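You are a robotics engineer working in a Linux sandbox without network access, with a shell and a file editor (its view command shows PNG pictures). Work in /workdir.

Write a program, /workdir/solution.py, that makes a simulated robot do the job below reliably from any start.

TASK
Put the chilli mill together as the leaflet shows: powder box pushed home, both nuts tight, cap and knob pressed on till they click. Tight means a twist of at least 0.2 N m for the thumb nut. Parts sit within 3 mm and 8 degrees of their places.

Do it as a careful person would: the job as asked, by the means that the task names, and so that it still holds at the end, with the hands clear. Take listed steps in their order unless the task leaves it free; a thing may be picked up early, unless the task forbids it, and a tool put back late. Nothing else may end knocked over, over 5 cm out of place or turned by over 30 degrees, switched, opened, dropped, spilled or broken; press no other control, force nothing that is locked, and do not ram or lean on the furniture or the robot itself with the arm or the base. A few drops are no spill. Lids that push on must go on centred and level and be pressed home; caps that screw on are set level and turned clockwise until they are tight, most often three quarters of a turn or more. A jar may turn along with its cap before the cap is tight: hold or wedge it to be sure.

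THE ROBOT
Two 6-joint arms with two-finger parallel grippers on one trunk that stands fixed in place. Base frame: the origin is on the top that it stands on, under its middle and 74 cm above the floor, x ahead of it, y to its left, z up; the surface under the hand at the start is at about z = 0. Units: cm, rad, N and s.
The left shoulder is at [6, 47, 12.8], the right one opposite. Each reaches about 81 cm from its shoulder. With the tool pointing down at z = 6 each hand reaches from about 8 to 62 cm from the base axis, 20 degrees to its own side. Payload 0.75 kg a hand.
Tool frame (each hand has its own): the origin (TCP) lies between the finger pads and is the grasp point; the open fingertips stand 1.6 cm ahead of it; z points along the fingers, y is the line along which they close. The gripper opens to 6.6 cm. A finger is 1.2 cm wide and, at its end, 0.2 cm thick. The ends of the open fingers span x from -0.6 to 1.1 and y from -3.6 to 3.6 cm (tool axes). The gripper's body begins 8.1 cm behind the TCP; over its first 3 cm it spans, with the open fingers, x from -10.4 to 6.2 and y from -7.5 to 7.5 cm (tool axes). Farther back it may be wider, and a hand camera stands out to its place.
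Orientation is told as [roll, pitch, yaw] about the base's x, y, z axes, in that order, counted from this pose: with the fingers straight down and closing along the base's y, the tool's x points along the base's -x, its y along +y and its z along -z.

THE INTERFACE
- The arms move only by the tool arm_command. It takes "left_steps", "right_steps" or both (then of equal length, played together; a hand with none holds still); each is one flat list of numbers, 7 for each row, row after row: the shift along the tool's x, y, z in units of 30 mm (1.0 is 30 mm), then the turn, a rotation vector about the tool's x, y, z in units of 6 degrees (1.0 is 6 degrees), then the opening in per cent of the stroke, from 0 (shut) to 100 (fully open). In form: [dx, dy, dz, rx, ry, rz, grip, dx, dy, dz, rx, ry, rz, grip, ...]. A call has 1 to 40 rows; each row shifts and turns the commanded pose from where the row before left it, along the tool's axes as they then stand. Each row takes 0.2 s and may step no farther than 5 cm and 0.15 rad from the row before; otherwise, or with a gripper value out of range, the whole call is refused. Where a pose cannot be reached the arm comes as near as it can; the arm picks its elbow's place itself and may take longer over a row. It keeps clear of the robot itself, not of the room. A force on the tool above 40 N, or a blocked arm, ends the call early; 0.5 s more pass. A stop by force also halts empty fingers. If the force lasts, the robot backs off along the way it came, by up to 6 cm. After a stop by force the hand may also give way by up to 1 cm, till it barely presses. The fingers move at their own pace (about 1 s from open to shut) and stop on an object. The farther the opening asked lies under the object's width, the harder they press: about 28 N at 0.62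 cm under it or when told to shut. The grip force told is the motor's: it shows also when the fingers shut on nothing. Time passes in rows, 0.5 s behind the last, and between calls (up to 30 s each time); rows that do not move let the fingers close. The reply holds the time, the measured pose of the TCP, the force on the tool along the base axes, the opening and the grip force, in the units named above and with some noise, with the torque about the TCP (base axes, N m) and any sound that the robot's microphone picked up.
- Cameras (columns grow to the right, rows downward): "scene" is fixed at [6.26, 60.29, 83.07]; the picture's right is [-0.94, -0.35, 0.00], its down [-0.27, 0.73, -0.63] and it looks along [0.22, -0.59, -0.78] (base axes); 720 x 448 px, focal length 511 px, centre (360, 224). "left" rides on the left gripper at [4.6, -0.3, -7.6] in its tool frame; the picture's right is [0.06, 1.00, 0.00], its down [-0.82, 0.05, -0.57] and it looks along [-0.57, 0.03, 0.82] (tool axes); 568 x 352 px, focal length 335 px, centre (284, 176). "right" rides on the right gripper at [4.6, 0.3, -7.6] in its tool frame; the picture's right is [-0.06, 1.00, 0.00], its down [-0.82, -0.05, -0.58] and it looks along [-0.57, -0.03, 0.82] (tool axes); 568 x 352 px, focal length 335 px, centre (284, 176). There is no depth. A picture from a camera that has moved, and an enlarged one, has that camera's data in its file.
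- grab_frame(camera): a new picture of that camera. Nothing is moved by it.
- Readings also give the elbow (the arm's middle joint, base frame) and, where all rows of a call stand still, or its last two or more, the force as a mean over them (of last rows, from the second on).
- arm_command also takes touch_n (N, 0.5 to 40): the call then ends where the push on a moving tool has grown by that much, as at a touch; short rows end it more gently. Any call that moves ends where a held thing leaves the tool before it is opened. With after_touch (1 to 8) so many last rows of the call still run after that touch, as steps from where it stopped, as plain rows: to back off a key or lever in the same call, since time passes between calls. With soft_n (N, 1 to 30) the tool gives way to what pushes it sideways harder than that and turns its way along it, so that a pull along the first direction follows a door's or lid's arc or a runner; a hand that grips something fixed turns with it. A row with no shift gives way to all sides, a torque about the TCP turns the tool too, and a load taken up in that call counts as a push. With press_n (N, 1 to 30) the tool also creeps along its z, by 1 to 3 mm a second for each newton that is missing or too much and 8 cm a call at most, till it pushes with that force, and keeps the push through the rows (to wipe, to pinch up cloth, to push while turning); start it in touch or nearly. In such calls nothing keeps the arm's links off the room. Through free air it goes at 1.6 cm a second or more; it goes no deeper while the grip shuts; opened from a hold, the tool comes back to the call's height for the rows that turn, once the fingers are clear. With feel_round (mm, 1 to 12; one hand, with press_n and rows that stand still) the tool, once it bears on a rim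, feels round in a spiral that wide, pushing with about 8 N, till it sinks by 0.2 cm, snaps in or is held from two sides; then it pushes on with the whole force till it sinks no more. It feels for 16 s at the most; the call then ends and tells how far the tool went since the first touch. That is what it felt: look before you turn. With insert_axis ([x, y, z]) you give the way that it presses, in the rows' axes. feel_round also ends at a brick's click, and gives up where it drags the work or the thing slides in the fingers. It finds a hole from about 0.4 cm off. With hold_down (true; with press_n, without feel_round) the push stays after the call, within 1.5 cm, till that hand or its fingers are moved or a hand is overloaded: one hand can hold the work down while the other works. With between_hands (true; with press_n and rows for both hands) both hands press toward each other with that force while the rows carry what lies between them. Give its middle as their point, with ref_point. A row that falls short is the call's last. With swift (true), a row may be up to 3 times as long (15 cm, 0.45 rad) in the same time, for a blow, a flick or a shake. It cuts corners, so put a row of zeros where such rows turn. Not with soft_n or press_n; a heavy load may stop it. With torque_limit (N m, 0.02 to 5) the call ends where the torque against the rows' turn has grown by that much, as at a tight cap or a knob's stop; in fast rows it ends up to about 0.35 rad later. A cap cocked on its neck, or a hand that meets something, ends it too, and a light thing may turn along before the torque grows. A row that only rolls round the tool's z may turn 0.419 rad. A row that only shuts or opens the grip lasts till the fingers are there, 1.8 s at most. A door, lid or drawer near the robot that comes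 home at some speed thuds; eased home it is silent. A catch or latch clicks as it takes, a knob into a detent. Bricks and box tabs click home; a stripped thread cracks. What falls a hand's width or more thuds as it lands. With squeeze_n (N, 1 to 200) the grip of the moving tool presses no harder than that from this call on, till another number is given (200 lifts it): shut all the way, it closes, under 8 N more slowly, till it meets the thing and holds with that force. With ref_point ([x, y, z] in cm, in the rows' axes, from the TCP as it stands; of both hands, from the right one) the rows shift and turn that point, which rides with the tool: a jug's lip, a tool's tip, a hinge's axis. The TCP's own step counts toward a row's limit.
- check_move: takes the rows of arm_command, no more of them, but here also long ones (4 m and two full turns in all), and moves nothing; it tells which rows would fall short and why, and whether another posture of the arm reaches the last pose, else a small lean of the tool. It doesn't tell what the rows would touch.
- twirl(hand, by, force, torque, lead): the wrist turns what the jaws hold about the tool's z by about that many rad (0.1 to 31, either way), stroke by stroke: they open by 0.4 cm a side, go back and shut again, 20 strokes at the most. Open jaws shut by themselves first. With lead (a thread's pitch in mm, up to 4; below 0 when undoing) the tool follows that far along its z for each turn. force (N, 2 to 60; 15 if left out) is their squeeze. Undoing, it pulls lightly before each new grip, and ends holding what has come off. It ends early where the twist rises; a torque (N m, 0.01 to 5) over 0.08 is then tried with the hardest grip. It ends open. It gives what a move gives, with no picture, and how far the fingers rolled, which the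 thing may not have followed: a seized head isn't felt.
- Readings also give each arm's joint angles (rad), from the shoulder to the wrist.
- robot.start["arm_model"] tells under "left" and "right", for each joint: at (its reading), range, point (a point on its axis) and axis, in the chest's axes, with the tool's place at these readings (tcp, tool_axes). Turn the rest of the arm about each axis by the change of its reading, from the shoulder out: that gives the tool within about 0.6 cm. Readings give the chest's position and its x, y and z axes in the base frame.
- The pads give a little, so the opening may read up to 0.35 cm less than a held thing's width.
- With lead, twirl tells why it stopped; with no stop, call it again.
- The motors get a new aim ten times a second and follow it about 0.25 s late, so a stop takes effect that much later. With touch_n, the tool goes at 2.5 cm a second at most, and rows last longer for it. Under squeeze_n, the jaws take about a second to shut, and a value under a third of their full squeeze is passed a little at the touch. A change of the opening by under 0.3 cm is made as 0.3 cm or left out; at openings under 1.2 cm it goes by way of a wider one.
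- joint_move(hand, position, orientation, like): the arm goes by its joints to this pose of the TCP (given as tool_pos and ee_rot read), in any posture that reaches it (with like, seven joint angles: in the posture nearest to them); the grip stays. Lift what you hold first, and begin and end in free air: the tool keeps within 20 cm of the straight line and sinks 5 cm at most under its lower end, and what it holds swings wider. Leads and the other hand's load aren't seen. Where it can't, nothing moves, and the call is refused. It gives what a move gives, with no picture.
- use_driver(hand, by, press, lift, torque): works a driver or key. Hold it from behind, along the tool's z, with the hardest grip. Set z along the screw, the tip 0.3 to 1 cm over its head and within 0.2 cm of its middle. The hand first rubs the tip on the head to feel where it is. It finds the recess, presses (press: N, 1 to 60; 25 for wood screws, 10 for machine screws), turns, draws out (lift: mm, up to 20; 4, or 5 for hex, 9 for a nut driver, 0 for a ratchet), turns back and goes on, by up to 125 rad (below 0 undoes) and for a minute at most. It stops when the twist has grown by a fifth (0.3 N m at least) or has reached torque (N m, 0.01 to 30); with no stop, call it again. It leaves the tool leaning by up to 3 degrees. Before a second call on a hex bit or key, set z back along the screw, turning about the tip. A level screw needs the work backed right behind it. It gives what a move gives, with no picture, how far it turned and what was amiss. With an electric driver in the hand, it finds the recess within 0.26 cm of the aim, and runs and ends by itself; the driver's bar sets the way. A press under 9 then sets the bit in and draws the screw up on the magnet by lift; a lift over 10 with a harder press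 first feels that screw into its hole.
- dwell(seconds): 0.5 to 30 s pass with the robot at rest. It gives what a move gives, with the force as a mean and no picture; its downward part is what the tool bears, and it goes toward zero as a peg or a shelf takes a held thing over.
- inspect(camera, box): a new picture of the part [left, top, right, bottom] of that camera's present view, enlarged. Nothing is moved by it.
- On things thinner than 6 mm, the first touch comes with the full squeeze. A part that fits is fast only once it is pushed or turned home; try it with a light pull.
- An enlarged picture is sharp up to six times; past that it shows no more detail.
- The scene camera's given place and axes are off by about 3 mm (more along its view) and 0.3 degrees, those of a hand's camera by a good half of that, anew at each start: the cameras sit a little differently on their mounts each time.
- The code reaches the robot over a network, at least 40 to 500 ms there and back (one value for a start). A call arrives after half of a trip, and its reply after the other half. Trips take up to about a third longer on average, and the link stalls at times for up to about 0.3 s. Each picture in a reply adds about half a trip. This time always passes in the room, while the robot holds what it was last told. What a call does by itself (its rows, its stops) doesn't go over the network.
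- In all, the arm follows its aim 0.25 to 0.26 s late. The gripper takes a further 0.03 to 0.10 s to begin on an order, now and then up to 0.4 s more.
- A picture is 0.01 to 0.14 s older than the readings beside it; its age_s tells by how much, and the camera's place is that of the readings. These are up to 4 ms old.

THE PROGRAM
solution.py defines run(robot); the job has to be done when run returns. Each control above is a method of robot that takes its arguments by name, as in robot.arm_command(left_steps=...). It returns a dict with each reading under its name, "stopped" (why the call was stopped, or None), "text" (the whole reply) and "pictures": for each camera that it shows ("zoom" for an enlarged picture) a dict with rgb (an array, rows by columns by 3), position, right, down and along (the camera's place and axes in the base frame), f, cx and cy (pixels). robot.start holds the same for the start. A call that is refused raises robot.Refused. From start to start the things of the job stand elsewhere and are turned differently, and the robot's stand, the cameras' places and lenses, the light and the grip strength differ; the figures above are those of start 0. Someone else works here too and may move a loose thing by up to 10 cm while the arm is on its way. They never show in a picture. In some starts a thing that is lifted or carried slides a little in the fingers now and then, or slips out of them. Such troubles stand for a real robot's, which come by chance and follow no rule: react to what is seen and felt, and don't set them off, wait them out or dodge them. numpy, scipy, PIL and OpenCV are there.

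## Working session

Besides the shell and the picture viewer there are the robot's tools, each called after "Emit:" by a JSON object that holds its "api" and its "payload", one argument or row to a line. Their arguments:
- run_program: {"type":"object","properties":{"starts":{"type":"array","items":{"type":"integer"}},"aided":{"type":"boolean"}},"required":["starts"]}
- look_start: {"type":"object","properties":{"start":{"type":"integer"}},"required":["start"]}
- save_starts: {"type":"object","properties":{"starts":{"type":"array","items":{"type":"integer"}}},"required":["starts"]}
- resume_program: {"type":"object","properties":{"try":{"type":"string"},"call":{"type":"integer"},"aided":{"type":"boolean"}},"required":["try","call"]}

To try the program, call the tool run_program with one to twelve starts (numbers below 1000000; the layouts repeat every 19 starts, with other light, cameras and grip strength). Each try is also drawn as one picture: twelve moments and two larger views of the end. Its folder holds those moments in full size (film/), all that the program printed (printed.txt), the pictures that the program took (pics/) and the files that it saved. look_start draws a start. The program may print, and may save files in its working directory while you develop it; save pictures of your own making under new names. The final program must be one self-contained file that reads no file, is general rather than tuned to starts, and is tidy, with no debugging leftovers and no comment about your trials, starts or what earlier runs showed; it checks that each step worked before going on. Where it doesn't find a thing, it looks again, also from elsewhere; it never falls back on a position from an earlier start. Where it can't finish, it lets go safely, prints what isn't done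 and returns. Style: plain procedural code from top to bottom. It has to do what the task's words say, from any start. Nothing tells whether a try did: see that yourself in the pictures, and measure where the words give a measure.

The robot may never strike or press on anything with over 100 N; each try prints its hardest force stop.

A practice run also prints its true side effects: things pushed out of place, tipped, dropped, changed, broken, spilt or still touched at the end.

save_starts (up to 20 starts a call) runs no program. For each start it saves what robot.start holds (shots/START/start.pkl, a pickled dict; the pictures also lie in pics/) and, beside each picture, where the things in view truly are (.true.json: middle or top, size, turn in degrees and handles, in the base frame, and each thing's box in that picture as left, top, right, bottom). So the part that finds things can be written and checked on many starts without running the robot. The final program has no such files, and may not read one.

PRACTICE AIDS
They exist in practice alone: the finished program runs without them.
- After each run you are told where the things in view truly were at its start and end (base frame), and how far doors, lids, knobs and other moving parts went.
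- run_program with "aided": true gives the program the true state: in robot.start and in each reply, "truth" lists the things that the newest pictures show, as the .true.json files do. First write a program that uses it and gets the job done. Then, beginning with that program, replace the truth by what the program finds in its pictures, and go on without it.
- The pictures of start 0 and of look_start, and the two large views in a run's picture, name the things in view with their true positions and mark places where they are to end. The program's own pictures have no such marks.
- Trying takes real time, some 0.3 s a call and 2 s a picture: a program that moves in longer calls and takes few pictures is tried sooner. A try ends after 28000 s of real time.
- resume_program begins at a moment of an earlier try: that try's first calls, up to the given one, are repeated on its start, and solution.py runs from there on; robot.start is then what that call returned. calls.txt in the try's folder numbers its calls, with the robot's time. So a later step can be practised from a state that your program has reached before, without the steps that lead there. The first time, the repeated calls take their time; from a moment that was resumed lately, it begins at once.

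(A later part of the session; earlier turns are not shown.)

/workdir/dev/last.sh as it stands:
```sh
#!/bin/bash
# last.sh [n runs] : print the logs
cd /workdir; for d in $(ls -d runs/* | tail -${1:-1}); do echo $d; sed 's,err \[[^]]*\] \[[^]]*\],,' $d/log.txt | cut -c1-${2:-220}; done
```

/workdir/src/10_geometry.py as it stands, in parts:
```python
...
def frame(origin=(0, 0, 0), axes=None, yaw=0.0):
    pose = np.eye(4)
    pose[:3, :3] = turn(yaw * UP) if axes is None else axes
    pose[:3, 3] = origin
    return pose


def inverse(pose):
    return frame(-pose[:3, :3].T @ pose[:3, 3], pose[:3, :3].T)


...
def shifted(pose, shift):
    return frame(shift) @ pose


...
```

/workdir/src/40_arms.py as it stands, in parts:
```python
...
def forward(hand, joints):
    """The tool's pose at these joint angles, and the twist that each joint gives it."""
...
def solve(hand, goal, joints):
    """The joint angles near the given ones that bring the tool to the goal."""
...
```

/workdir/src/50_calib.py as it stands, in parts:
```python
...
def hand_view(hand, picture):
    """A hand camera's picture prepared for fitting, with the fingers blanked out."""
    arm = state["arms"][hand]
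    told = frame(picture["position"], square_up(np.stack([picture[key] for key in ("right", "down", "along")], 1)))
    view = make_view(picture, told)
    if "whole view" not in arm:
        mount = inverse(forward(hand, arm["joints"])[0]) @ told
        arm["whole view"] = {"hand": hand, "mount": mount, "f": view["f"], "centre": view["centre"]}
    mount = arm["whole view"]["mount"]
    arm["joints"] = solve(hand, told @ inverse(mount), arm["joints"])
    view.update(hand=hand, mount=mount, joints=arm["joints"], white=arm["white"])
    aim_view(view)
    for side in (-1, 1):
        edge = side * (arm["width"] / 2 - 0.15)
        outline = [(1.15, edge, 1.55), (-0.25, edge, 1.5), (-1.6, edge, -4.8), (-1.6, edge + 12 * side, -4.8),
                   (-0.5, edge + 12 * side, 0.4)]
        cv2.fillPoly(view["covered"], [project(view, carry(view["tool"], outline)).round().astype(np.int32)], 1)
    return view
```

Emit:
{"api": "resume_program", "payload": {
  "try": "039_start29",
  "call": 412
}}

```text
start 29: the program ran to its end; ended at 591 s after 24 calls; force stops 0; side effects: none; picture: runs/043_start29/film.png
truly, at the start (base frame, cm): chilli mill middle [31.2, 9.6, 7.9], turned -27.0 degrees; powder box middle [24.2, 30.3, 2.4], turned -93.0 degrees; burr spindle middle [38.2, 26.9, 7.5], turned -93.0 degrees; ring burr middle [24.1, 42.3, 1.5], turned -93.0 degrees; brass hopper middle [36.5, 40.0, 2.8], turned -93.0 degrees; red bridge bar middle [40.0, -16.0, 1.6], turned -90.0 degrees; white spacer middle [24.0, -24.0, 1.4], turned -90.0 degrees; black crank middle [40.4, -34.4, 1.8], turned 171.0 degrees; thumb nut middle [24.0, -11.0, 1.1], turned -90.0 degrees; thumb nut middle [24.0, -17.5, 1.1], turned -90.0 degrees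; domed cap middle [24.0, -30.0, 1.4], turned -90.0 degrees; wooden crank knob middle [33.5, -29.0, 2.2], turned -90.0 degrees; crank tray middle [31.5, -21.0, 0.7], turned -90.0 degrees; leaflet middle [58.6, 8.0, 13.3], turned -91.0 degrees; burr tray middle [30.8, 37.4, 1.2], turned -93.0 degrees
truly, at the end (base frame, cm): chilli mill middle [18.5, 2.7, 7.9], turned 166.0 degrees; powder box middle [19.0, 4.7, 3.5], turned 166.0 degrees; burr spindle middle [18.5, 2.7, 12.8], turned -104.0 degrees; ring burr middle [18.5, 2.7, 8.8], turned 121.0 degrees; brass hopper middle [18.5, 2.6, 10.9], turned 120.0 degrees; red bridge bar middle [18.5, 2.6, 14.2], turned 166.0 degrees; white spacer middle [24.0, -24.0, 1.4], turned -90.0 degrees; black crank middle [40.4, -34.4, 1.8], turned 170.0 degrees; thumb nut middle [24.0, -11.0, 1.1], turned -90.0 degrees; thumb nut middle [23.9, 1.3, 15.2], turned -156.0 degrees; domed cap middle [24.0, -30.0, 1.4], turned -90.0 degrees; wooden crank knob middle [33.5, -29.0, 2.2], turned -90.0 degrees; crank tray middle [31.5, -21.0, 0.7], turned -90.0 degrees; burr tray middle [30.8, 37.4, 1.2], turned -93.0 degrees; leaflet middle [58.6, 8.0, 13.3], turned -91.0 degrees; top lunch tin middle [15.5, -63.5, 2.3], turned -90.0 degrees
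```

```bash
cd /workdir; dev/last.sh 1 450
```

```text
runs/043_start29
 412   542 mount [ 4.523  0.349 -7.673] [-0.47  -0.498  1.573]
 415   547 [ 4.75   0.197 -7.676] [-0.47  -0.497  1.573] J [ 1.448  0.664  0.599 -0.041  1.858 -1.425] raw- [-0.001  0.001 -0.004 -0.001  0.003 -0.001] fk [-0. -0. -0.]
 418   552 [ 4.559  0.14  -7.678] [-0.468 -0.497  1.573] J [ 1.44   0.672  0.595 -0.022  1.871  0.066] raw- [ 0.     0.002 -0.002 -0.001  0.002 -0.   ] fk [-0. -0. -0.]
 421   558 [ 4.511  0.351 -7.644] [-0.469 -0.498  1.573] J [ 1.444  0.669  0.595 -0.035  1.87   1.756] raw- [-0.001 -0.001  0.002  0.002 -0.001  0.   ] fk [-0. -0.  0.]
 424   561 [ 4.534  0.381 -7.664] [-0.469 -0.498  1.572] J [ 1.225  0.68   0.578 -0.021  1.876  1.533] raw- [ 0.    -0.001  0.001  0.    -0.002 -0.001] fk [-0. -0.  0.]
 427   569 [ 4.744  0.182 -7.65 ] [-0.468 -0.497  1.574] J [ 1.225  0.682  0.576 -0.023  1.871 -1.644] raw- [ 0.    -0.001  0.    -0.001  0.     0.002] fk [-0. -0.  0.]
 430   577 [ 4.517  0.313 -7.659] [-0.468 -0.499  1.572] J [ 0.744 -0.058  1.923 -0.014  1.267  0.766] raw- [ 0.001 -0.    -0.001 -0.002  0.002  0.   ] fk [ 0. -0.  0.]
 433   584 [ 4.662  0.125 -7.688] [-0.469 -0.495  1.573] J [ 0.752 -0.078  1.934 -0.029  1.279 -1.229] raw- [-0.002  0.001 -0.002 -0.001  0.002 -0.001] fk [-0. -0.  0.]
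 436   591 [ 4.553  0.411 -7.666] [-0.468 -0.499  1.573] J [ 0.749 -0.068  1.93  -0.019  1.281  1.281] raw- [-0.    -0.    -0.001  0.     0.002 -0.   ] fk [-0. -0.  0.]
 436   591 ['stopped', 'text', 'taken', 'pictures'] ['position', 'right', 'down', 'along', 'f', 'cx', 'cy', 'age_s', 'rgb'] taken
```

```bash
cd /workdir; python3 - <<'EOF'
p='src/50_calib.py';s=open(p).read()
i=s.index('    if "whole view" not in arm:');j=s.index('    view.update(hand=hand, mount=mount')
s=s[:i]+'''    read = forward(hand, arm["joints"])[0]
    arm.setdefault("whole view", {"hand": hand, "mount": inverse(read) @ told, "f": view["f"], "centre": view["centre"]})
    mount = arm["whole view"]["mount"]

    # The picture's place is newer than the last reading, but differs from it by a steady shift that is learned here.
    rows = np.hstack([read[:3, :3], np.eye(3)])
    arm["sums"] = arm.get("sums", 0) + rows.T @ np.c_[rows, told[:3, 3] - read[:3, 3]]
    place, shift = np.split(np.linalg.solve(arm["sums"][:, :6] + np.diag([0, 0, 0, 0.1, 0.1, 0.1]), arm["sums"][:, 6]), 2)
    arm["joints"] = solve(hand, shifted(told, -shift) @ inverse(frame(place, mount[:3, :3])), arm["joints"])

'''+s[j:]
open(p,'w').write(s)
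EOF
ls runs/016_start29 | grep -v '^[ov]0' ; for r in 015 016 021 022 023 024; do f=$(ls runs/${r}_*/*.py 2>/dev/null | head -1); [ -n "$f" ] && { echo "== $f"; sed -n '/^def run/,$p' $f; }; done; for r in 016 021 022; do head -12 runs/${r}_*/log.txt | cut -c1-200; done
```

```text
calls.txt
film
film.png
log.txt
pics
printed.txt
solution.py
state_a.pkl
== runs/015_start29/solution.py
def run(robot):
    robot=Spy(robot);restore(robot,'/workdir/runs/013_start29/state_mill.pkl')
    try:
        h='left';P=search_for(h,'box');note(show(P),truth('box'))
        grip=hand_pose((0,-5.55,2.05),np.pi/2,.5)@frame((-.25,0,-.55))
        ok=grasp(h,'box',P,grip,1.8,200);note(ok,state['arms'][h]['width'],show(held_pose(h)))
        look(h)
        slide(h,shifted(tool(h),4*UP),1.0)
        v=look(h);f=fit([v],SHAPES['box'],held_pose(h),spread(.15,.1));note(show(held_pose(h)),show(f['pose']),f['share'],truth('box'))
        seat=mill_place()@SEATS['box'];out=-seat[:3,1]
        hover=shifted(seat,11*out+.8*UP)
        travel(h,tool_for(h,hover),9)
        note(watch('right',carry(hover,(0,0,2)),np.radians(125),28,(0,.15,.3)))
        for o in ('left','right'):
            v=anchored(look(o))
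            if v:
                f=fit([v],SHAPES['box'],held_pose(h),spread(.2,.1),[(built(),mill_place())]+in_the_way(o,'box'));note(o,show(inverse(seat)@held_pose(h)),show(inverse(seat)@f['pose']),f['share'],rel('box'))
        save('a')
    except Exception: note(traceback.format_exc())
    flush()
== runs/016_start29/solution.py
def run(robot):
    robot=Spy(robot);restore(robot,'/workdir/runs/013_start29/state_mill.pkl')
    try:
        h='left';P=search_for(h,'box');note(show(P),truth('box'))
        seat=mill_place()@SEATS['box'];out=-seat[:3,1]
        grips=[hand_pose((-1.9*np.cos(y),-3.7,3.0),y) for y in (0,np.pi)]
        grip=min(grips,key=lambda g:strain(h,[P@g,seat@g]));note([strain(h,[P@g,seat@g]) for g in grips])
        ok=grasp(h,'box',P,grip,1.0,200);note(ok,state['arms'][h]['width'],show(held_pose(h)))
        slide(h,shifted(tool(h),4*UP),1.0)
        v=look(h);f=fit([v],SHAPES['box'],held_pose(h),spread(.15,.1));note(show(held_pose(h)),show(f['pose']),f['share'],truth('box'))
        hover=shifted(seat,10.6*out+2*UP)
        travel(h,tool_for(h,hover),10)
        own(h,'box',seat)
        creep(h,tool_for(h,shifted(seat,10.0*out+.3*UP)))
        own(h,'box',seat)
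        save('a')
    except Exception: note(traceback.format_exc())
    flush()
== runs/021_start29/solution.py
def run(robot):
    robot=Spy(robot);restore(robot,'/workdir/runs/016_start29/state_a.pkl')
    try:
        h='left'
        p=carry(mill_place(),(0,-6,6))
        note(watch('right',p,yaw_of(mill_place())-np.pi/2,32,(.3,.4)))
        sight_mill(look('right'))
        def at(depth,z=.13): return tool_for(h,mill_place()@frame((0,FACE_Y+depth,1.6+z),turn([-.02,0,0]))@frame((0,-5.8,0)))
        out=-mill_place()[:3,1];TRACE[0]=1
        slide(h,at(-4.5,.6));slide(h,at(-2.6,.4),1.0)
        gauge(h,p)
        tip=carry(state['arms'][h]['held']['pose'],(0,5.8,0))
        creep(h,at(-.7,.1),point=tip,way=-out,gaps=(1.1,.5,0.0),within=.1);follow(h,[at(-.3,-.1)],allow=FINE)
        gauge(h,p)
        creep(h,at(.6,-.08),point=tip,way=-out,gaps=(.4,0),within=.3)
        P=gauge(h,p)
        if (inverse(mill_place())@P)[1,3]>-11.0:
            slide(h,at(5.4,-.02),1.0)
            gauge(h,p)
            let_go(h,2.2,7*UP)
            state['fitted']['box']=SEATS['box']@frame((0,-4,0))
            measure(both_views(h,p),'box',mill_place()@state['fitted']['box'],spread(.3,.04))
        save('a')
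    except Exception: note(traceback.format_exc())
    flush()
== runs/022_start29/solution.py
def run(robot):
    robot=Spy(robot);restore(robot,'/workdir/runs/021_start29/state_a.pkl')
    try:
        h='left';p=carry(mill_place(),(0,-6,6));TRACE[0]=1
        def at(y): return mill_place()@hand_pose((0,y-6.1,3.9),np.pi/2,.6)@frame((.3,0,-1.5))
        note(posture(h,at(-6.5)),posture(h,at(0)))
        travel(h,at(-6.5),12,opening=3.4)
        look(h)
        slide(h,at(-.6),1.0)
        for y in (-.3,0,.3,.6):
            follow(h,[at(y)],allow=FINE)
            P=measure(both_views(h,p),'box',mill_place()@SEATS['box'],spread(.3,.02))
        save('a')
    except Exception: note(traceback.format_exc())
    flush()
== runs/023_start29/solution.py
def run(robot):
    robot=Spy(robot);restore(robot,'/workdir/runs/022_start29/state_a.pkl')
    try:
        h='left';p=carry(mill_place(),(0,0,10))
        slide(h,along(tool(h),-5));state['fitted']['box']=SEATS['box']
        P=search_for(h,'stand');note(show(P),truth('spindle'))
        ch=[]
        for k in range(4):
            g=hand_pose((0,0,12.0),k*np.pi/2)
            for j in range(4):
                s=SEATS['spindle']@frame(yaw=j*np.pi/2)
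                ch.append((strain(h,[P@g,shifted(P@g,4*UP),mill_place()@s@g,shifted(mill_place()@s@g,4*UP)]),k,j,g,s))
        c,k,j,grip,seat=min(ch,key=lambda c:c[0]);note(c,k,j)
        ok=grasp(h,'spindle','stand',P,grip,.62);note(ok,state['arms'][h]['width'],show(held_pose(h)),truth('spindle'))
        slide(h,shifted(tool(h),3.5*UP),.8)
        v=look(h);f=fit([v],SHAPES['spindle'],held_pose(h),spread(.15,.05));note(show(held_pose(h)),show(f['pose']),f['share'],truth('spindle'))
        note(watch('right',p,yaw_of(mill_place())-np.pi/2,30,(.6,.5)))
        sight_mill(look('right'))
        at=lambda z: tool_for(h,shifted(mill_place()@seat,z*UP))
        travel(h,shifted(at(4),-7*mill_place()[:3,1]),20)
        TRACE[0]=1
        slide(h,at(4))
        gauge(h,p)
        save('a')
    except Exception: note(traceback.format_exc())
    flush()
== runs/024_start29/solution.py
def run(robot):
    robot=Spy(robot);restore(robot,'/workdir/runs/023_start29/state_a.pkl')
    try:
        h='left';p=carry(mill_place(),(0,0,10));seat=SEATS['spindle']@frame(yaw=np.pi/2);TRACE[0]=1
        set_mill_place(mill_place(),.5,.03);sight_mill(look('right'));sight_mill(look(h))
        gauge(h,p)
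        sink(h,seat,2.6,.6);gauge(h,p)
        sink(h,seat,1.85);gauge(h,p)
        for z in (1.4,1.0): follow(h,[above(h,seat,z)],allow=FINE)
        gauge(h,p)
        save('a')
    except Exception: note(traceback.format_exc())
    flush()
  71   106 (24.65 30.40 0.51 y-93.8 t0.5) ([24.2, 30.3, 2.4], -93.0, 0, [0.4, 4.4], '@71')
  71   106 [np.float64(0.5635151141392531), np.float64(0.6760281972644102)]
  82   120 True 1.04 (24.64 30.37 0.40 y-93.5 t0.2)
  84   122 (24.51 30.54 4.37 y-93.2 t0.4) (24.48 30.53 4.34 y-93.0 t0.9) 0.7400495830243726 ([24.1, 30.4, 6.4], -93.0, 0, [4.3, 8.4], '@84')
  86   127 no anchor
  92   130 no anchor
  92   130 SAVED a
  93   134 True
  94   134   mill r 0.83 163 s1.1 [-0.13  0.11  0.02] (18.67 3.32 0.01 y166.2 t0.1) ([18.6, 3.1, 7.9], 166.0)
  95   135       . (-0.12 -15.70 2.43 y0.2 t1.0) err [-0.1   0.08  0.11] [0.17 0.12 0.18] [4.2, -7.1, -4.1]
  96   136       . (0.13 -14.19 2.01 y-0.5 t1.4) err [ 0.09 -0.26 -0.09] [-0.27 -0.15 -0.45] [-4.3, 5.9, -1.8]
  97   136   mill r 0.76 182 s0.5 [-0.    0.02  0.02] (18.67 3.28 0.02 y166.1 t0.1) ([18.6, 3.1, 7.9], 166.0)
  98   136   meas box (0.10 -14.20 2.01 y-0.6 t1.3) -> (0.05 -14.18 2.05 y-0.6 t2.4) REL [  0.16 -14.29] y0 t1 z[1.9, 6.1]
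  98   136       l A0.00/0[0. 0. 0.] 0.58/90 (0.12 -14.20 1.97 y-0.9 t2.8)
  98   136       r A0.76/183[ 0.   -0.02  0.02] 0.74/73 (0.04 -14.08 2.19 y-0.5 t1.1)
  99   138       . (0.04 -13.21 1.77 y-0.0 t2.1) err [ 0.04 -0.08 -0.05] [-0.67 -0.28  0.11] [-3.2, 5.5, 0.1]
 100   139       . (0.01 -12.53 1.84 y0.1 t1.4) err [ 0.02 -0.04 -0.01] [0.06 0.05 0.1 ] [-4.2, 5.7, -0.5]
 101   139       . (-0.00 -11.92 1.89 y-0.0 t1.2) err [-0.01  0.07  0.03] [ 0.24  0.18 -0.11] [-3.7, 6.1, 0.0]
 102   140       . (0.05 -11.66 1.66 y-0.0 t1.4) err [ 0.05 -0.05  0.05] [-0.23 -0.04 -0.03] [-3.4, 5.7, 0.2]
 116   151 [ 0.81 -0.    2.36  0.92  0.64 -1.72] [ 0.99  0.11  2.22  0.88  0.57 -1.53]
 117   156       . <-0.12 -13.54 4.96 y90.0 t34.9> err [-0.12  0.15 -0.01] [ 0.57  0.21 -0.  ] [1.4, -1.0, 3.3]
 119   158       . <0.15 -7.85 4.81 y89.8 t34.2> err [ 0.15 -0.05 -0.16] [-0.17 -0.15 -0.17] [-3.4, 5.2, 0.6]
 120   159       . <-0.01 -7.48 4.99 y89.9 t34.1> err [-0.01  0.02  0.02] [-0.27 -0.04 -0.09] [-3.9, 5.9, 0.4]
 121   159   mill r 0.66 172 s0.9 [-0.01  0.03  0.02] (18.64 3.27 0.02 y166.3 t0.2) ([18.6, 3.1, 7.9], 166.0)
 122   159   meas box (0.00 -1.90 1.60 y0.0 t0.0) -> (0.22 -2.32 1.72 y0.9 t0.6) REL [ 0.05 -2.26] y0 t0 z[1.5, 5.5]
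 122   159       l A0.55/106[-0.38  0.16 -0.03] 0.66/82 (0.20 -2.40 1.77 y1.1 t0.7)
 122   159       r A0.65/171[ 0.   -0.02  0.01] 0.00/0 (0.22 -2.32 1.72 y0.9 t0.6)
 123   160       . <0.02 -7.32 4.90 y89.9 t34.0> err [ 0.02 -0.13 -0.07] [-0.37 -0.13 -0.11] [-3.0, 8.7, 0.8]
 124   160   mill r 0.67 175 s0.8 [-0.02  0.02  0.01] (18.64 3.27 0.01 y166.3 t0.2) ([18.6, 3.1, 7.9], 166.0)
 125   160   meas box (-0.00 -1.90 1.60 y0.0 t0.0) -> (0.25 -2.25 1.69 y0.6 t0.4) REL [ 0.02 -2.16] y0 t0 z[1.5, 5.5]
 125   160       l A0.56/108[-0.39  0.25  0.01] 0.74/92 (0.24 -2.31 1.72 y0.7 t0.5)
```

```bash
cd /workdir; ls; wc -l src/*; cat build.sh; cat src/00_head.py src/10_geometry.py
```

```text
__pycache__
build.sh
dev
pics
runs
shots
solution.py
src
start0
    5 src/00_head.py
   82 src/10_geometry.py
  109 src/20_shapes.py
  329 src/30_vision.py
  271 src/40_arms.py
  104 src/50_calib.py
  223 src/60_finding.py
  108 src/65_mill.py
  146 src/70_taking.py
  112 src/75_fitting.py
   36 src/80_steps.py
 1525 total
#!/bin/bash
# usage: build.sh [dev files...]   (no arguments: the clean program)
cd /workdir
cat src/*.py > solution.py
if [ $# -gt 0 ]; then cat dev/hooks.py >> solution.py; for f in "$@"; do cat dev/$f >> solution.py; done; fi
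python3 -m py_compile solution.py && wc -l solution.py
import cv2
import numpy as np
from scipy.interpolate import CubicSpline
from scipy.spatial.transform import Rotation

# ---------------------------------------------------------------- geometry

UP = np.array([0.0, 0.0, 1.0])


def turn(vector):
    return Rotation.from_rotvec(vector).as_matrix()


def turn_of(matrix):
    return Rotation.from_matrix(matrix).as_rotvec()


def frame(origin=(0, 0, 0), axes=None, yaw=0.0):
    pose = np.eye(4)
    pose[:3, :3] = turn(yaw * UP) if axes is None else axes
    pose[:3, 3] = origin
    return pose


def inverse(pose):
    return frame(-pose[:3, :3].T @ pose[:3, 3], pose[:3, :3].T)


def carry(pose, points):
    return np.asarray(points, float) @ pose[:3, :3].T + pose[:3, 3]


def shifted(pose, shift):
    return frame(shift) @ pose


def twisted(pose, twist):
    """The pose shifted by twist[:3] and turned about its own origin by twist[3:]."""
    return frame(pose[:3, 3] + twist[:3], turn(twist[3:]) @ pose[:3, :3])


def twist_between(first, second):
    return np.r_[second[:3, 3] - first[:3, 3], turn_of(second[:3, :3] @ first[:3, :3].T)]


def yaw_of(pose):
    return np.arctan2(pose[1, 0] - pose[0, 1], pose[0, 0] + pose[1, 1])


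def tilt_of(pose):
    return np.arccos(np.clip(abs(pose[2, 2]), 0, 1))


def wrap(angle, period=2 * np.pi):
    return (angle + period / 2) % period - period / 2


def heading(angle):
    return np.array([np.cos(angle), np.sin(angle), 0.0])


def unit(vector):
    return vector / (np.linalg.norm(vector, axis=-1, keepdims=True) + 1e-12)


def cross_matrix(v):
    return np.array([[0, -v[2], v[1]], [v[2], 0, -v[0]], [-v[1], v[0], 0]])


def square_up(axes):
    u, _, v = np.linalg.svd(axes)
    return u @ v


def lever(arm):
    """Maps a twist about one point to the same motion told about a point `arm` farther on."""
    matrix = np.eye(6)
    matrix[:3, 3:] = -cross_matrix(arm)
    return matrix


def spread(shift, angle):
    """Covariance of a twist from its standard deviations, one or three for each half."""
    return np.diag(np.r_[np.broadcast_to(shift, 3), np.broadcast_to(angle, 3)] ** 2.0)
```

```bash
cd /workdir; cat src/20_shapes.py
```

```text
# ---------------------------------------------------------------- the parts, in cm, each in its own frame

# Tints: the least step in lightness, redness and yellowness that a material makes against plain ground.
STEEL = (0, 0, 0)
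RED = (0, 0.5, 0)
BRASS = (0, 0, 0.4)
WOOD = (0, 0.2, 0)
BLACK = (-0.4, 0, 0)
CREAM = (0.3, 0, 0)


def block(low, high, tint, weight=1.0, foot=True):
    corners = np.array([low, high], float)
    return {"corners": corners, "place": np.eye(4), "middle": corners.mean(0), "tint": tint, "weight": weight, "foot": foot}


def lathe(profile, rims, tint, at=(0, 0), weight=1.0, smooth=False):
    """A turned solid: (radius, height) points up its outside and down its inside; `rims` are the sharp ones."""
    profile = np.array(profile, float)
    solid = {"profile": profile, "rims": list(rims), "place": frame((*at, 0)), "middle": profile[:, 1].mean() * UP,
             "tint": tint, "weight": weight}
    if smooth:
        outside = profile[:profile[:, 1].argmax() + 1]
        length = np.r_[0, np.cumsum(np.linalg.norm(np.diff(outside, axis=0), axis=1))]
        solid["curve"] = CubicSpline(length, outside)(np.linspace(0, length[-1], 400))
    return solid


def circle(radius, height, at=(0, 0), weight=1.0):
    return lathe([(radius, height)], [0], STEEL, at, weight)


def placed(shape, pose):
    return [dict(solid, place=pose @ solid["place"]) for solid in shape]


POST_X, POST_TOP, PLATE_TOP, FACE_Y, TRAY_FLOOR = 5.6, 13.85, 8.6, -5.5, 0.4
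PIN_X = 7.0

SHAPES = {
    "mill": [block((-7.5, -6.5, 0.4), (7.5, 6.5, 1.6), RED, 0.15),
             block((-6.6, -5.5, 1.6), (6.6, 5.5, 7.8), WOOD, 0.4),
             block((-6.9, -5.8, 7.8), (6.9, 5.8, PLATE_TOP), RED),
             circle(2.15, PLATE_TOP + 0.01)]
            + [lathe([(0.65, PLATE_TOP), (0.65, POST_TOP), (0.28, POST_TOP), (0.28, 15.7), (0, 15.7)], [0, 1], STEEL, (x, 0))
               for x in (-POST_X, POST_X)],
    "tray": [block((-14, -15.5, 0.0), (14, 15.5, 1.2), CREAM)],
    "box": [block((-3.6, -3.6, 0), (3.6, 5.8, 0.4), WOOD, 0.0),
            block((-3.6, -3.6, 0), (-3.2, 5.8, 3.5), WOOD),
            block((3.2, -3.6, 0), (3.6, 5.8, 3.5), WOOD),
            block((-3.6, 5.4, 0), (3.6, 5.8, 3.5), WOOD),
            block((-3.6, -3.6, 0), (3.6, -3.15, 3.5), WOOD, 0.3),
            block((-4.2, -4.2, 0), (4.2, -3.55, 3.97), (-0.3, 0.2, 0)),
            *placed([lathe([(0.48, 0), (0.48, 0.8), (0.89, 0.9), (0.89, 1.75), (0.7, 1.95), (0, 1.95)], [3, 4], BRASS)],
                    frame((0, -4.2, 2.05), turn([np.pi / 2, 0, 0])))],
    "spindle": [lathe([(0.4, 0), (0.4, 1.6)], [], STEEL, weight=0.0),
                lathe([(0, 1.6), (1.42, 1.6), (1.3, 2.3), (0.62, 3.7), (0, 3.7)], [1], BLACK),
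                lathe([(0.45, 3.7), (0.45, 10.4), (0, 10.4)], [0, 1], STEEL),
                block((-0.31, -0.31, 10.4), (0.31, 0.31, 12.0), STEEL),
                lathe([(0.29, 12.0), (0.29, 13.3), (0.2, 13.4), (0, 13.4)], [1], STEEL)],
    "ring": [lathe([(2.1, 0), (2.1, 2.1), (1.57, 2.1), (1.6, 0)], [0, 1, 2, 3], BLACK)],
    "hopper": [lathe([(2.5, 0), (2.5, 1.2), (2.95, 1.8), (3.46, 2.4), (3.81, 3.2), (4.05, 4.0), (4.25, 4.8), (4.05, 4.8),
                      (3.6, 3.2), (3.2, 2.4), (2.2, 1.3), (2.2, 0)], [0, 6, 7], BRASS)],
    "bar": [block((-6.7, -1.2, 0), (6.7, 1.2, 0.7), RED), circle(0.49, 0.71)]
           + [circle(0.35, 0.71, (x, 0)) for x in (-POST_X, POST_X)],
    "nut": [lathe([(0.7, 0), (0.7, 0.4), (1.3, 0.4), (1.3, 1.35), (1.25, 1.4), (0.32, 1.4), (0.32, 0)], [2, 3, 5], BRASS)],
    "spacer": [lathe([(0.95, 0), (0.95, 1.95), (0.5, 1.95)], [0, 1], STEEL),
               lathe([(0.5, 1.95), (0.5, 0), (0, 0)], [0], BLACK)],
    "crank": [block((-1.1, -1, 0), (1.1, 1, 1.55), BLACK),
              block((1.1, -1, 0.1), (8.0, 1, 0.68), BLACK),
              block((-0.34, -0.34, 1.55), (0.34, 0.34, 1.56), BLACK, 0.6),
              lathe([(0.35, 0.68), (0.35, 2.62), (0.27, 2.7), (0, 2.7)], [1], STEEL, (PIN_X, 0))],
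    "cap": [lathe([(0.9, 0), (0.9, 0.7), (0.9, 1.3), (0.8, 1.7), (0.5, 1.9), (0, 2.0)], [0], STEEL, smooth=True)],
    "knob": [lathe([(0.93, 0), (0.85, 0.5), (0.91, 1), (1.07, 1.5), (1.25, 2), (1.34, 2.5), (1.23, 3), (0.85, 3.37), (0, 3.5)],
                   [0], WOOD, smooth=True)],
}
SHAPES["stand"] = [block((-2.5, -2.5, -0.4), (2.5, 2.5, 1.6), WOOD)] + SHAPES["spindle"]

# Paints: bounds on lightness, redness and yellowness, counted from the tray's, and the share of a part that has them.
RED_PAINT = ((-9, 0.45, -0.2), (9, 9, 0.3), 0.4)
BRASS_PAINT = ((-9, 0.05, 0.45), (9, 0.8, 9), 0.5)
WOOD_PAINT = ((-9, 0.12, 0.08), (9, 0.45, 0.45), 0.6)
PAINTS = {
    "mill": RED_PAINT, "bar": RED_PAINT, "hopper": BRASS_PAINT, "nut": BRASS_PAINT,
    "box": WOOD_PAINT, "stand": WOOD_PAINT, "knob": WOOD_PAINT,
    "tray": ((-0.6, -0.1, -0.1), (0.6, 0.1, 0.1), 0.5),
    "spindle": ((-9, -0.14, -0.2), (9, 0.14, 0.12), 0.4),
    "ring": ((-1.4, -0.14, -0.2), (-0.3, 0.08, 0.03), 0.6),
    "spacer": ((-0.45, -0.1, -0.08), (0.6, 0.08, 0.08), 0.5),
    "crank": ((-9, -0.14, -0.2), (-0.65, 0.12, 0.1), 0.6),
    "cap": ((-0.2, -0.18, -0.3), (9, 0.03, -0.055), 0.1),
}

# Where each part belongs, in the mill's frame: its front is -y and the crank points to the back.
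SEATS = {
    "box": frame((0, FACE_Y + 3.6, 1.6)),
    "spindle": frame((0, 0, 6.2)),
    "ring": frame((0, 0, 7.8)),
    "hopper": frame((0, 0, PLATE_TOP)),
    "bar": frame((0, 0, POST_TOP)),
    "first nut": frame((-POST_X, 0, POST_TOP + 0.7)),
    "second nut": frame((POST_X, 0, POST_TOP + 0.7)),
    "spacer": frame((0, 0, POST_TOP + 0.7)),
    "crank": frame((0, 0, 16.6), yaw=np.pi / 2),
    "cap": frame((0, 0, 18.15)),
    "knob": frame((0, PIN_X, 17.3)),
}
```

```bash
cd /workdir; cat src/40_arms.py
```

```text
# ---------------------------------------------------------------- the arms

HANDS = ("left", "right")
JOINTS = [0, 1, 3, 4, 5, 6]
STROKE = 6.6                                # widest opening of the fingers
WRIST, REACH = 20.0, 59.7                   # from the wrist to the TCP; from the shoulder to the wrist, kept off straight
FINGERS_DOWN = np.diag([-1.0, 1.0, -1.0])
FRICTION = np.array([2.0, 17.0, 6.0, 3.5, 5.0, 2.5]) / 1000     # how far each joint trails its aim, in rad
FINE = np.array([0.7, 0, 0, 0, 0, 0])                           # how much of that a small correction allows for
RUBBING = np.array([0.8, 0, 0, 0.8, 0.8, 0.8])                  # and a rub, in which the arm keeps bearing down

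state = {}


class Trouble(Exception):
    """A step did not work."""


def other(hand):
    return "left" if hand == "right" else "right"


def set_up(robot):
    state.clear()
    state.update(robot=robot, reading=robot.start, fitted={}, things={}, arms={})
    chest = np.array(robot.start["chest position"])
    for hand in HANDS:
        model = robot.start["arm_model"][hand]
        points = np.array(model["point"])[JOINTS] + chest
        state["arms"][hand] = {
            "zero": np.array(model["at"])[JOINTS], "range": np.array(model["range"])[JOINTS], "points": points,
            "axes": unit(np.array(model["axis"])[JOINTS]), "shoulder": points[1],
            "tool": frame(np.array(model["tcp"]) + chest, square_up(np.array(model["tool_axes"]).T)),
            "lag": np.zeros(6), "opening": STROKE, "held": None,
            "white": np.zeros(3)}
    take_reading(robot.start)
    start_calibration()


def take_reading(reply):
    state["reading"] = reply
    for hand, arm in state["arms"].items():
        axes = Rotation.from_euler("xyz", reply[hand + "_ee_rot"]).as_matrix() @ FINGERS_DOWN
        arm["joints"] = solve(hand, frame(reply[hand + "_tool_pos"], axes), np.array(reply[hand + "_joint angles"])[JOINTS])
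        arm["width"] = reply[hand + "_width"]
    return reply


def forward(hand, joints):
    """The tool's pose at these joint angles, and the twist that each joint gives it."""
    arm = state["arms"][hand]
    pose, axes, points = np.eye(4), [], []
    for axis, point, spin in zip(arm["axes"], arm["points"], turn(arm["axes"] * (joints - arm["zero"])[:, None])):
        axes.append(pose[:3, :3] @ axis)
        points.append(carry(pose, point))
        pose = pose @ frame(point - spin @ point, spin)
    pose = pose @ arm["tool"]
    return pose, np.vstack([np.cross(axes, pose[:3, 3] - np.array(points)).T, np.transpose(axes)])


def solve(hand, goal, joints):
    """The joint angles near the given ones that bring the tool to the goal."""
    joints = np.array(joints, float)
    for _ in range(40):
        pose, motion = forward(hand, joints)
        miss = twist_between(pose, goal)
        if np.abs(miss).max() < 1e-4:
            break
        step = np.linalg.solve(motion.T @ motion + 1e-5 * np.eye(6), motion.T @ miss)
        joints += step * min(1.0, 0.35 / np.abs(step).max())
    return joints


def bearing_from(hand, point):
    away = np.asarray(point)[:2] - state["arms"][hand]["shoulder"][:2]
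    return np.arctan2(away[1], away[0])


def stretch(hand, pose):
    return np.linalg.norm(carry(pose, (0, 0, -WRIST)) - state["arms"][hand]["shoulder"])


def posture(hand, goal):
    """The elbow-up joint angles for a pose, or None where it is out of comfortable reach."""
    arm = state["arms"][hand]
    if not 17 < stretch(hand, goal) < REACH:
        return None
    seed = np.array([arm["axes"][0, 2] * bearing_from(hand, carry(goal, (0, 0, -WRIST))), 0.0, 1.6, 0.0, 1.4, 0.0])
    pose, motion = forward(hand, seed)
    seed[5] = turn_of(goal[:3, :3] @ pose[:3, :3].T) @ motion[3:, 5]
    joints = solve(hand, goal, seed)
    joints[5] = wrap(joints[5])
    inside = np.all((joints > arm["range"][:, 0] + 0.12) & (joints < arm["range"][:, 1] - 0.12))
    reached = np.abs(twist_between(forward(hand, joints)[0], goal)).max() < 0.01
    return joints if inside and reached and abs(joints[3]) < 1.5 and joints[4] > 0.25 else None


def hand_pose(point, yaw, lean=0.0):
    """A tool pose whose camera looks toward `yaw`, with the fingers leaning that way from straight down."""
    return frame(point, turn(yaw * UP) @ turn([0, -lean, 0]) @ FINGERS_DOWN)


def facing(pose):
    return np.arctan2(-pose[0, 1], pose[1, 1])


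def tool(hand):
    """Where the tool truly is, as far as it is known."""
    return forward(hand, state["arms"][hand]["joints"] + joint_offsets(hand))[0]


def joints_for(hand, goal, near):
    """The joint readings at which the tool is truly at the goal."""
    offsets = joint_offsets(hand)
    return solve(hand, goal, near + offsets) - offsets


def play(hand, path, opening=None, rest=0, allow=1.0, **options):
    """Take the arm through a list of joint readings, aiming past each by what friction holds back."""
    arm = state["arms"][hand]
    arm["opening"] = arm["opening"] if opening is None else opening
    grip = float(np.clip(100 * arm["opening"] / STROKE, 0, 100))
    began, lag = arm["joints"], arm["lag"]
    here, last, rows = forward(hand, began + lag)[0], began, []
    for joints in path:
        moving = np.abs(joints - last) > 0.0008
        lag = lag + moving * allow * (np.sign(joints - last) * FRICTION - lag)
        last = np.where(moving, joints, last)
        there = forward(hand, joints + lag)[0]
        shift, spin = np.split(twist_between(np.eye(4), inverse(here) @ there), 2)
        count = int(max(np.linalg.norm(shift) / 4.9, np.linalg.norm(spin) / 0.148)) + 1
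        for index in range(count):
            part = turn(-spin * index / count) @ shift / count
            rows.append([*(part / 3), *(np.degrees(spin) / count / 6), grip])
        here = there
    rows += [[0, 0, 0, 0, 0, 0, grip]] * rest
    for first in range(0, len(rows), 40):
        steps = [float(value) for row in rows[first:first + 40] for value in row]
        reply = take_reading(state["robot"].arm_command(**{hand + "_steps": steps}, **options))
        if reply["stopped"]:
            break
    if reply["stopped"] or "press_n" in options or "soft_n" in options:
        arm["lag"] = np.zeros(6)
    else:
        trailing = np.clip(last + lag - arm["joints"], -FRICTION, FRICTION)
        arm["lag"] = np.where(np.abs(arm["joints"] - began) > 0.03, lag, trailing)
    return reply


def ease(length, step):
    """Shares of a way that starts and ends gently, with no step much over `step`."""
    count = int(length / step) + 1
    if count < 3:
        return np.arange(1, count + 1) / count
    speeds = np.r_[0.4, 0.8, np.ones(count - 2), 0.7, 0.3]
    return np.cumsum(speeds) / speeds.sum()


def follow(hand, poses, **options):
    path = [state["arms"][hand]["joints"]]
    for pose in poses:
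        path.append(joints_for(hand, pose, path[-1]))
    return play(hand, path[1:], **options)


def line(start, goal, step=2.5):
    twist = twist_between(start, goal)
    length = max(np.linalg.norm(twist[:3]), 28 * np.linalg.norm(twist[3:]))
    return [twisted(start, share * twist) for share in ease(length, step)]


def slide(hand, goal, step=2.5, **options):
    """Move the tool straight to the goal."""
    return follow(hand, line(tool(hand), goal, step), **options)


def nudge(hand, poses, point, allow=FINE, give=0.015, **options):
    """Small, exact moves. The shoulder sticks when it turns back, so the tool tilts about `point` instead, up to `give`."""
    arm = state["arms"][hand]
    path = np.array([joints_for(hand, pose, arm["joints"]) for pose in poses])
    moves = path[:, 1] - arm["joints"][1]
    if np.any(np.sign(moves) * arm["lag"][1] < FRICTION[1] / 2):
        pose, motion = forward(hand, arm["joints"] + joint_offsets(hand))
        axis = heading(bearing_from(hand, pose[:3, 3]) + np.pi / 2)
        tilting = np.linalg.solve(motion, np.r_[np.cross(pose[:3, :3] @ point, axis), axis])
        if np.abs(moves).max() < give * abs(tilting[1]):
            path -= np.outer(moves, tilting / tilting[1])
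        else:
            allow = 1.0
    return play(hand, path, allow=allow, **options)


def creep(hand, goal, point=(0, 0, 0), way=-UP, gaps=(1.0, 0.6, 0.3, 0.0), within=0.05, give=0.015):
    """Close in on the goal along `way` in short steps, each of which takes out what a point of the tool lies aside."""
    for step in range(len(gaps) + 4):
        now = tool(hand)
        miss = carry(goal, point) - carry(now, point)
        aside, spin = miss - (miss @ way) * way, twist_between(now, goal)[3:]
        if step >= len(gaps) and np.linalg.norm(aside) < within and miss @ way < 0.12:
            break
        ahead = max(miss @ way - gaps[min(step, len(gaps) - 1)], 0.0)
        spin = spin * np.clip(1 - 0.006 / (np.linalg.norm(spin) + 1e-9), 0, 1)
        axes = turn(spin) @ now[:3, :3]
        nudge(hand, [frame(carry(now, point) + aside + ahead * way - axes @ point, axes)], point, give=give)


def travel(hand, goal, level, opening=None, step=3.6):
    """Rise to `level`, swing round the shoulder to above the goal, and come down on it."""
    arm = state["arms"][hand]
    start, end = tool(hand), posture(hand, goal)
    if end is None:
        raise Trouble("the %s arm cannot reach where it has to go" % hand)
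    begin = arm["joints"] + joint_offsets(hand)
    bearings = [bearing_from(hand, pose[:3, 3]) for pose in (start, goal)]
    radii = [np.linalg.norm((pose[:3, 3] - arm["shoulder"])[:2]) for pose in (start, goal)]
    heights = [max(level, pose[2, 3]) for pose in (start, goal)]
    way = np.hypot((bearings[1] - bearings[0]) * np.mean(radii), radii[1] - radii[0])
    spin = np.abs(end - begin)[3:].max() + abs(end[0] - begin[0])
    poses = []
    for share in np.linspace(0, 1, int(max(way / 2, spin / 0.08)) + 2):
        point = arm["shoulder"] + np.interp(share, [0, 1], radii) * heading(np.interp(share, [0, 1], bearings))
        point[2] = np.interp(share, [0, 1], heights)
        poses.append(within_reach(hand, frame(point, forward(hand, begin + share * (end - begin))[0][:3, :3])))
    poses = [start] + poses + [goal]
    twists = [twist_between(a, b) for a, b in zip(poses, poses[1:])]
    marks = np.r_[0, np.cumsum([max(np.linalg.norm(t[:3]), 28 * np.linalg.norm(t[3:])) + 1e-6 for t in twists])]
    path = []
    for mark in ease(marks[-1], step) * marks[-1]:
        index = min(np.searchsorted(marks, mark), len(twists)) - 1
        path.append(twisted(poses[index], twists[index] * (mark - marks[index]) / (marks[index + 1] - marks[index])))
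    reply = follow(hand, path, opening=opening)
    if reply["stopped"]:
        raise Trouble("the %s arm was stopped on its way: %s" % (hand, reply["stopped"]))


def set_fingers(hand, opening, **options):
    play(hand, [], opening=opening, rest=1, **options)
    return state["arms"][hand]["width"]


def roll(hand, angle, opening, **options):
    """Set the fingers, then turn the last joint alone; clockwise seen from behind the tool."""
    arm = state["arms"][hand]
    arm["opening"], grip, count = opening, 100 * opening / STROKE, int(abs(angle) / 0.4) + 1
    steps = [0, 0, 0, 0, 0, 0, grip] + [0, 0, 0, 0, 0, float(np.degrees(angle) / count / 6), grip] * count
    reply = take_reading(state["robot"].arm_command(**{hand + "_steps": steps}, **options))
    if reply["stopped"]:
        arm["lag"] = np.zeros(6)
    return reply


def within_reach(hand, pose):
    """The pose, drawn in toward the shoulder as far as it has to be."""
    while stretch(hand, pose) > REACH - 0.1:
        pose = shifted(pose, -0.3 * heading(bearing_from(hand, pose[:3, 3])))
    return pose


def relax(hand):
    """Give way to whatever pushes on the tool."""
    play(hand, [], rest=5, soft_n=1)


def let_go(hand, opening, away):
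    """Open the fingers without a jerk and draw the hand off."""
    relax(hand)
    set_fingers(hand, opening)
    state["arms"][hand]["held"] = None
    slide(hand, within_reach(hand, shifted(tool(hand), away)), step=2.0)
```

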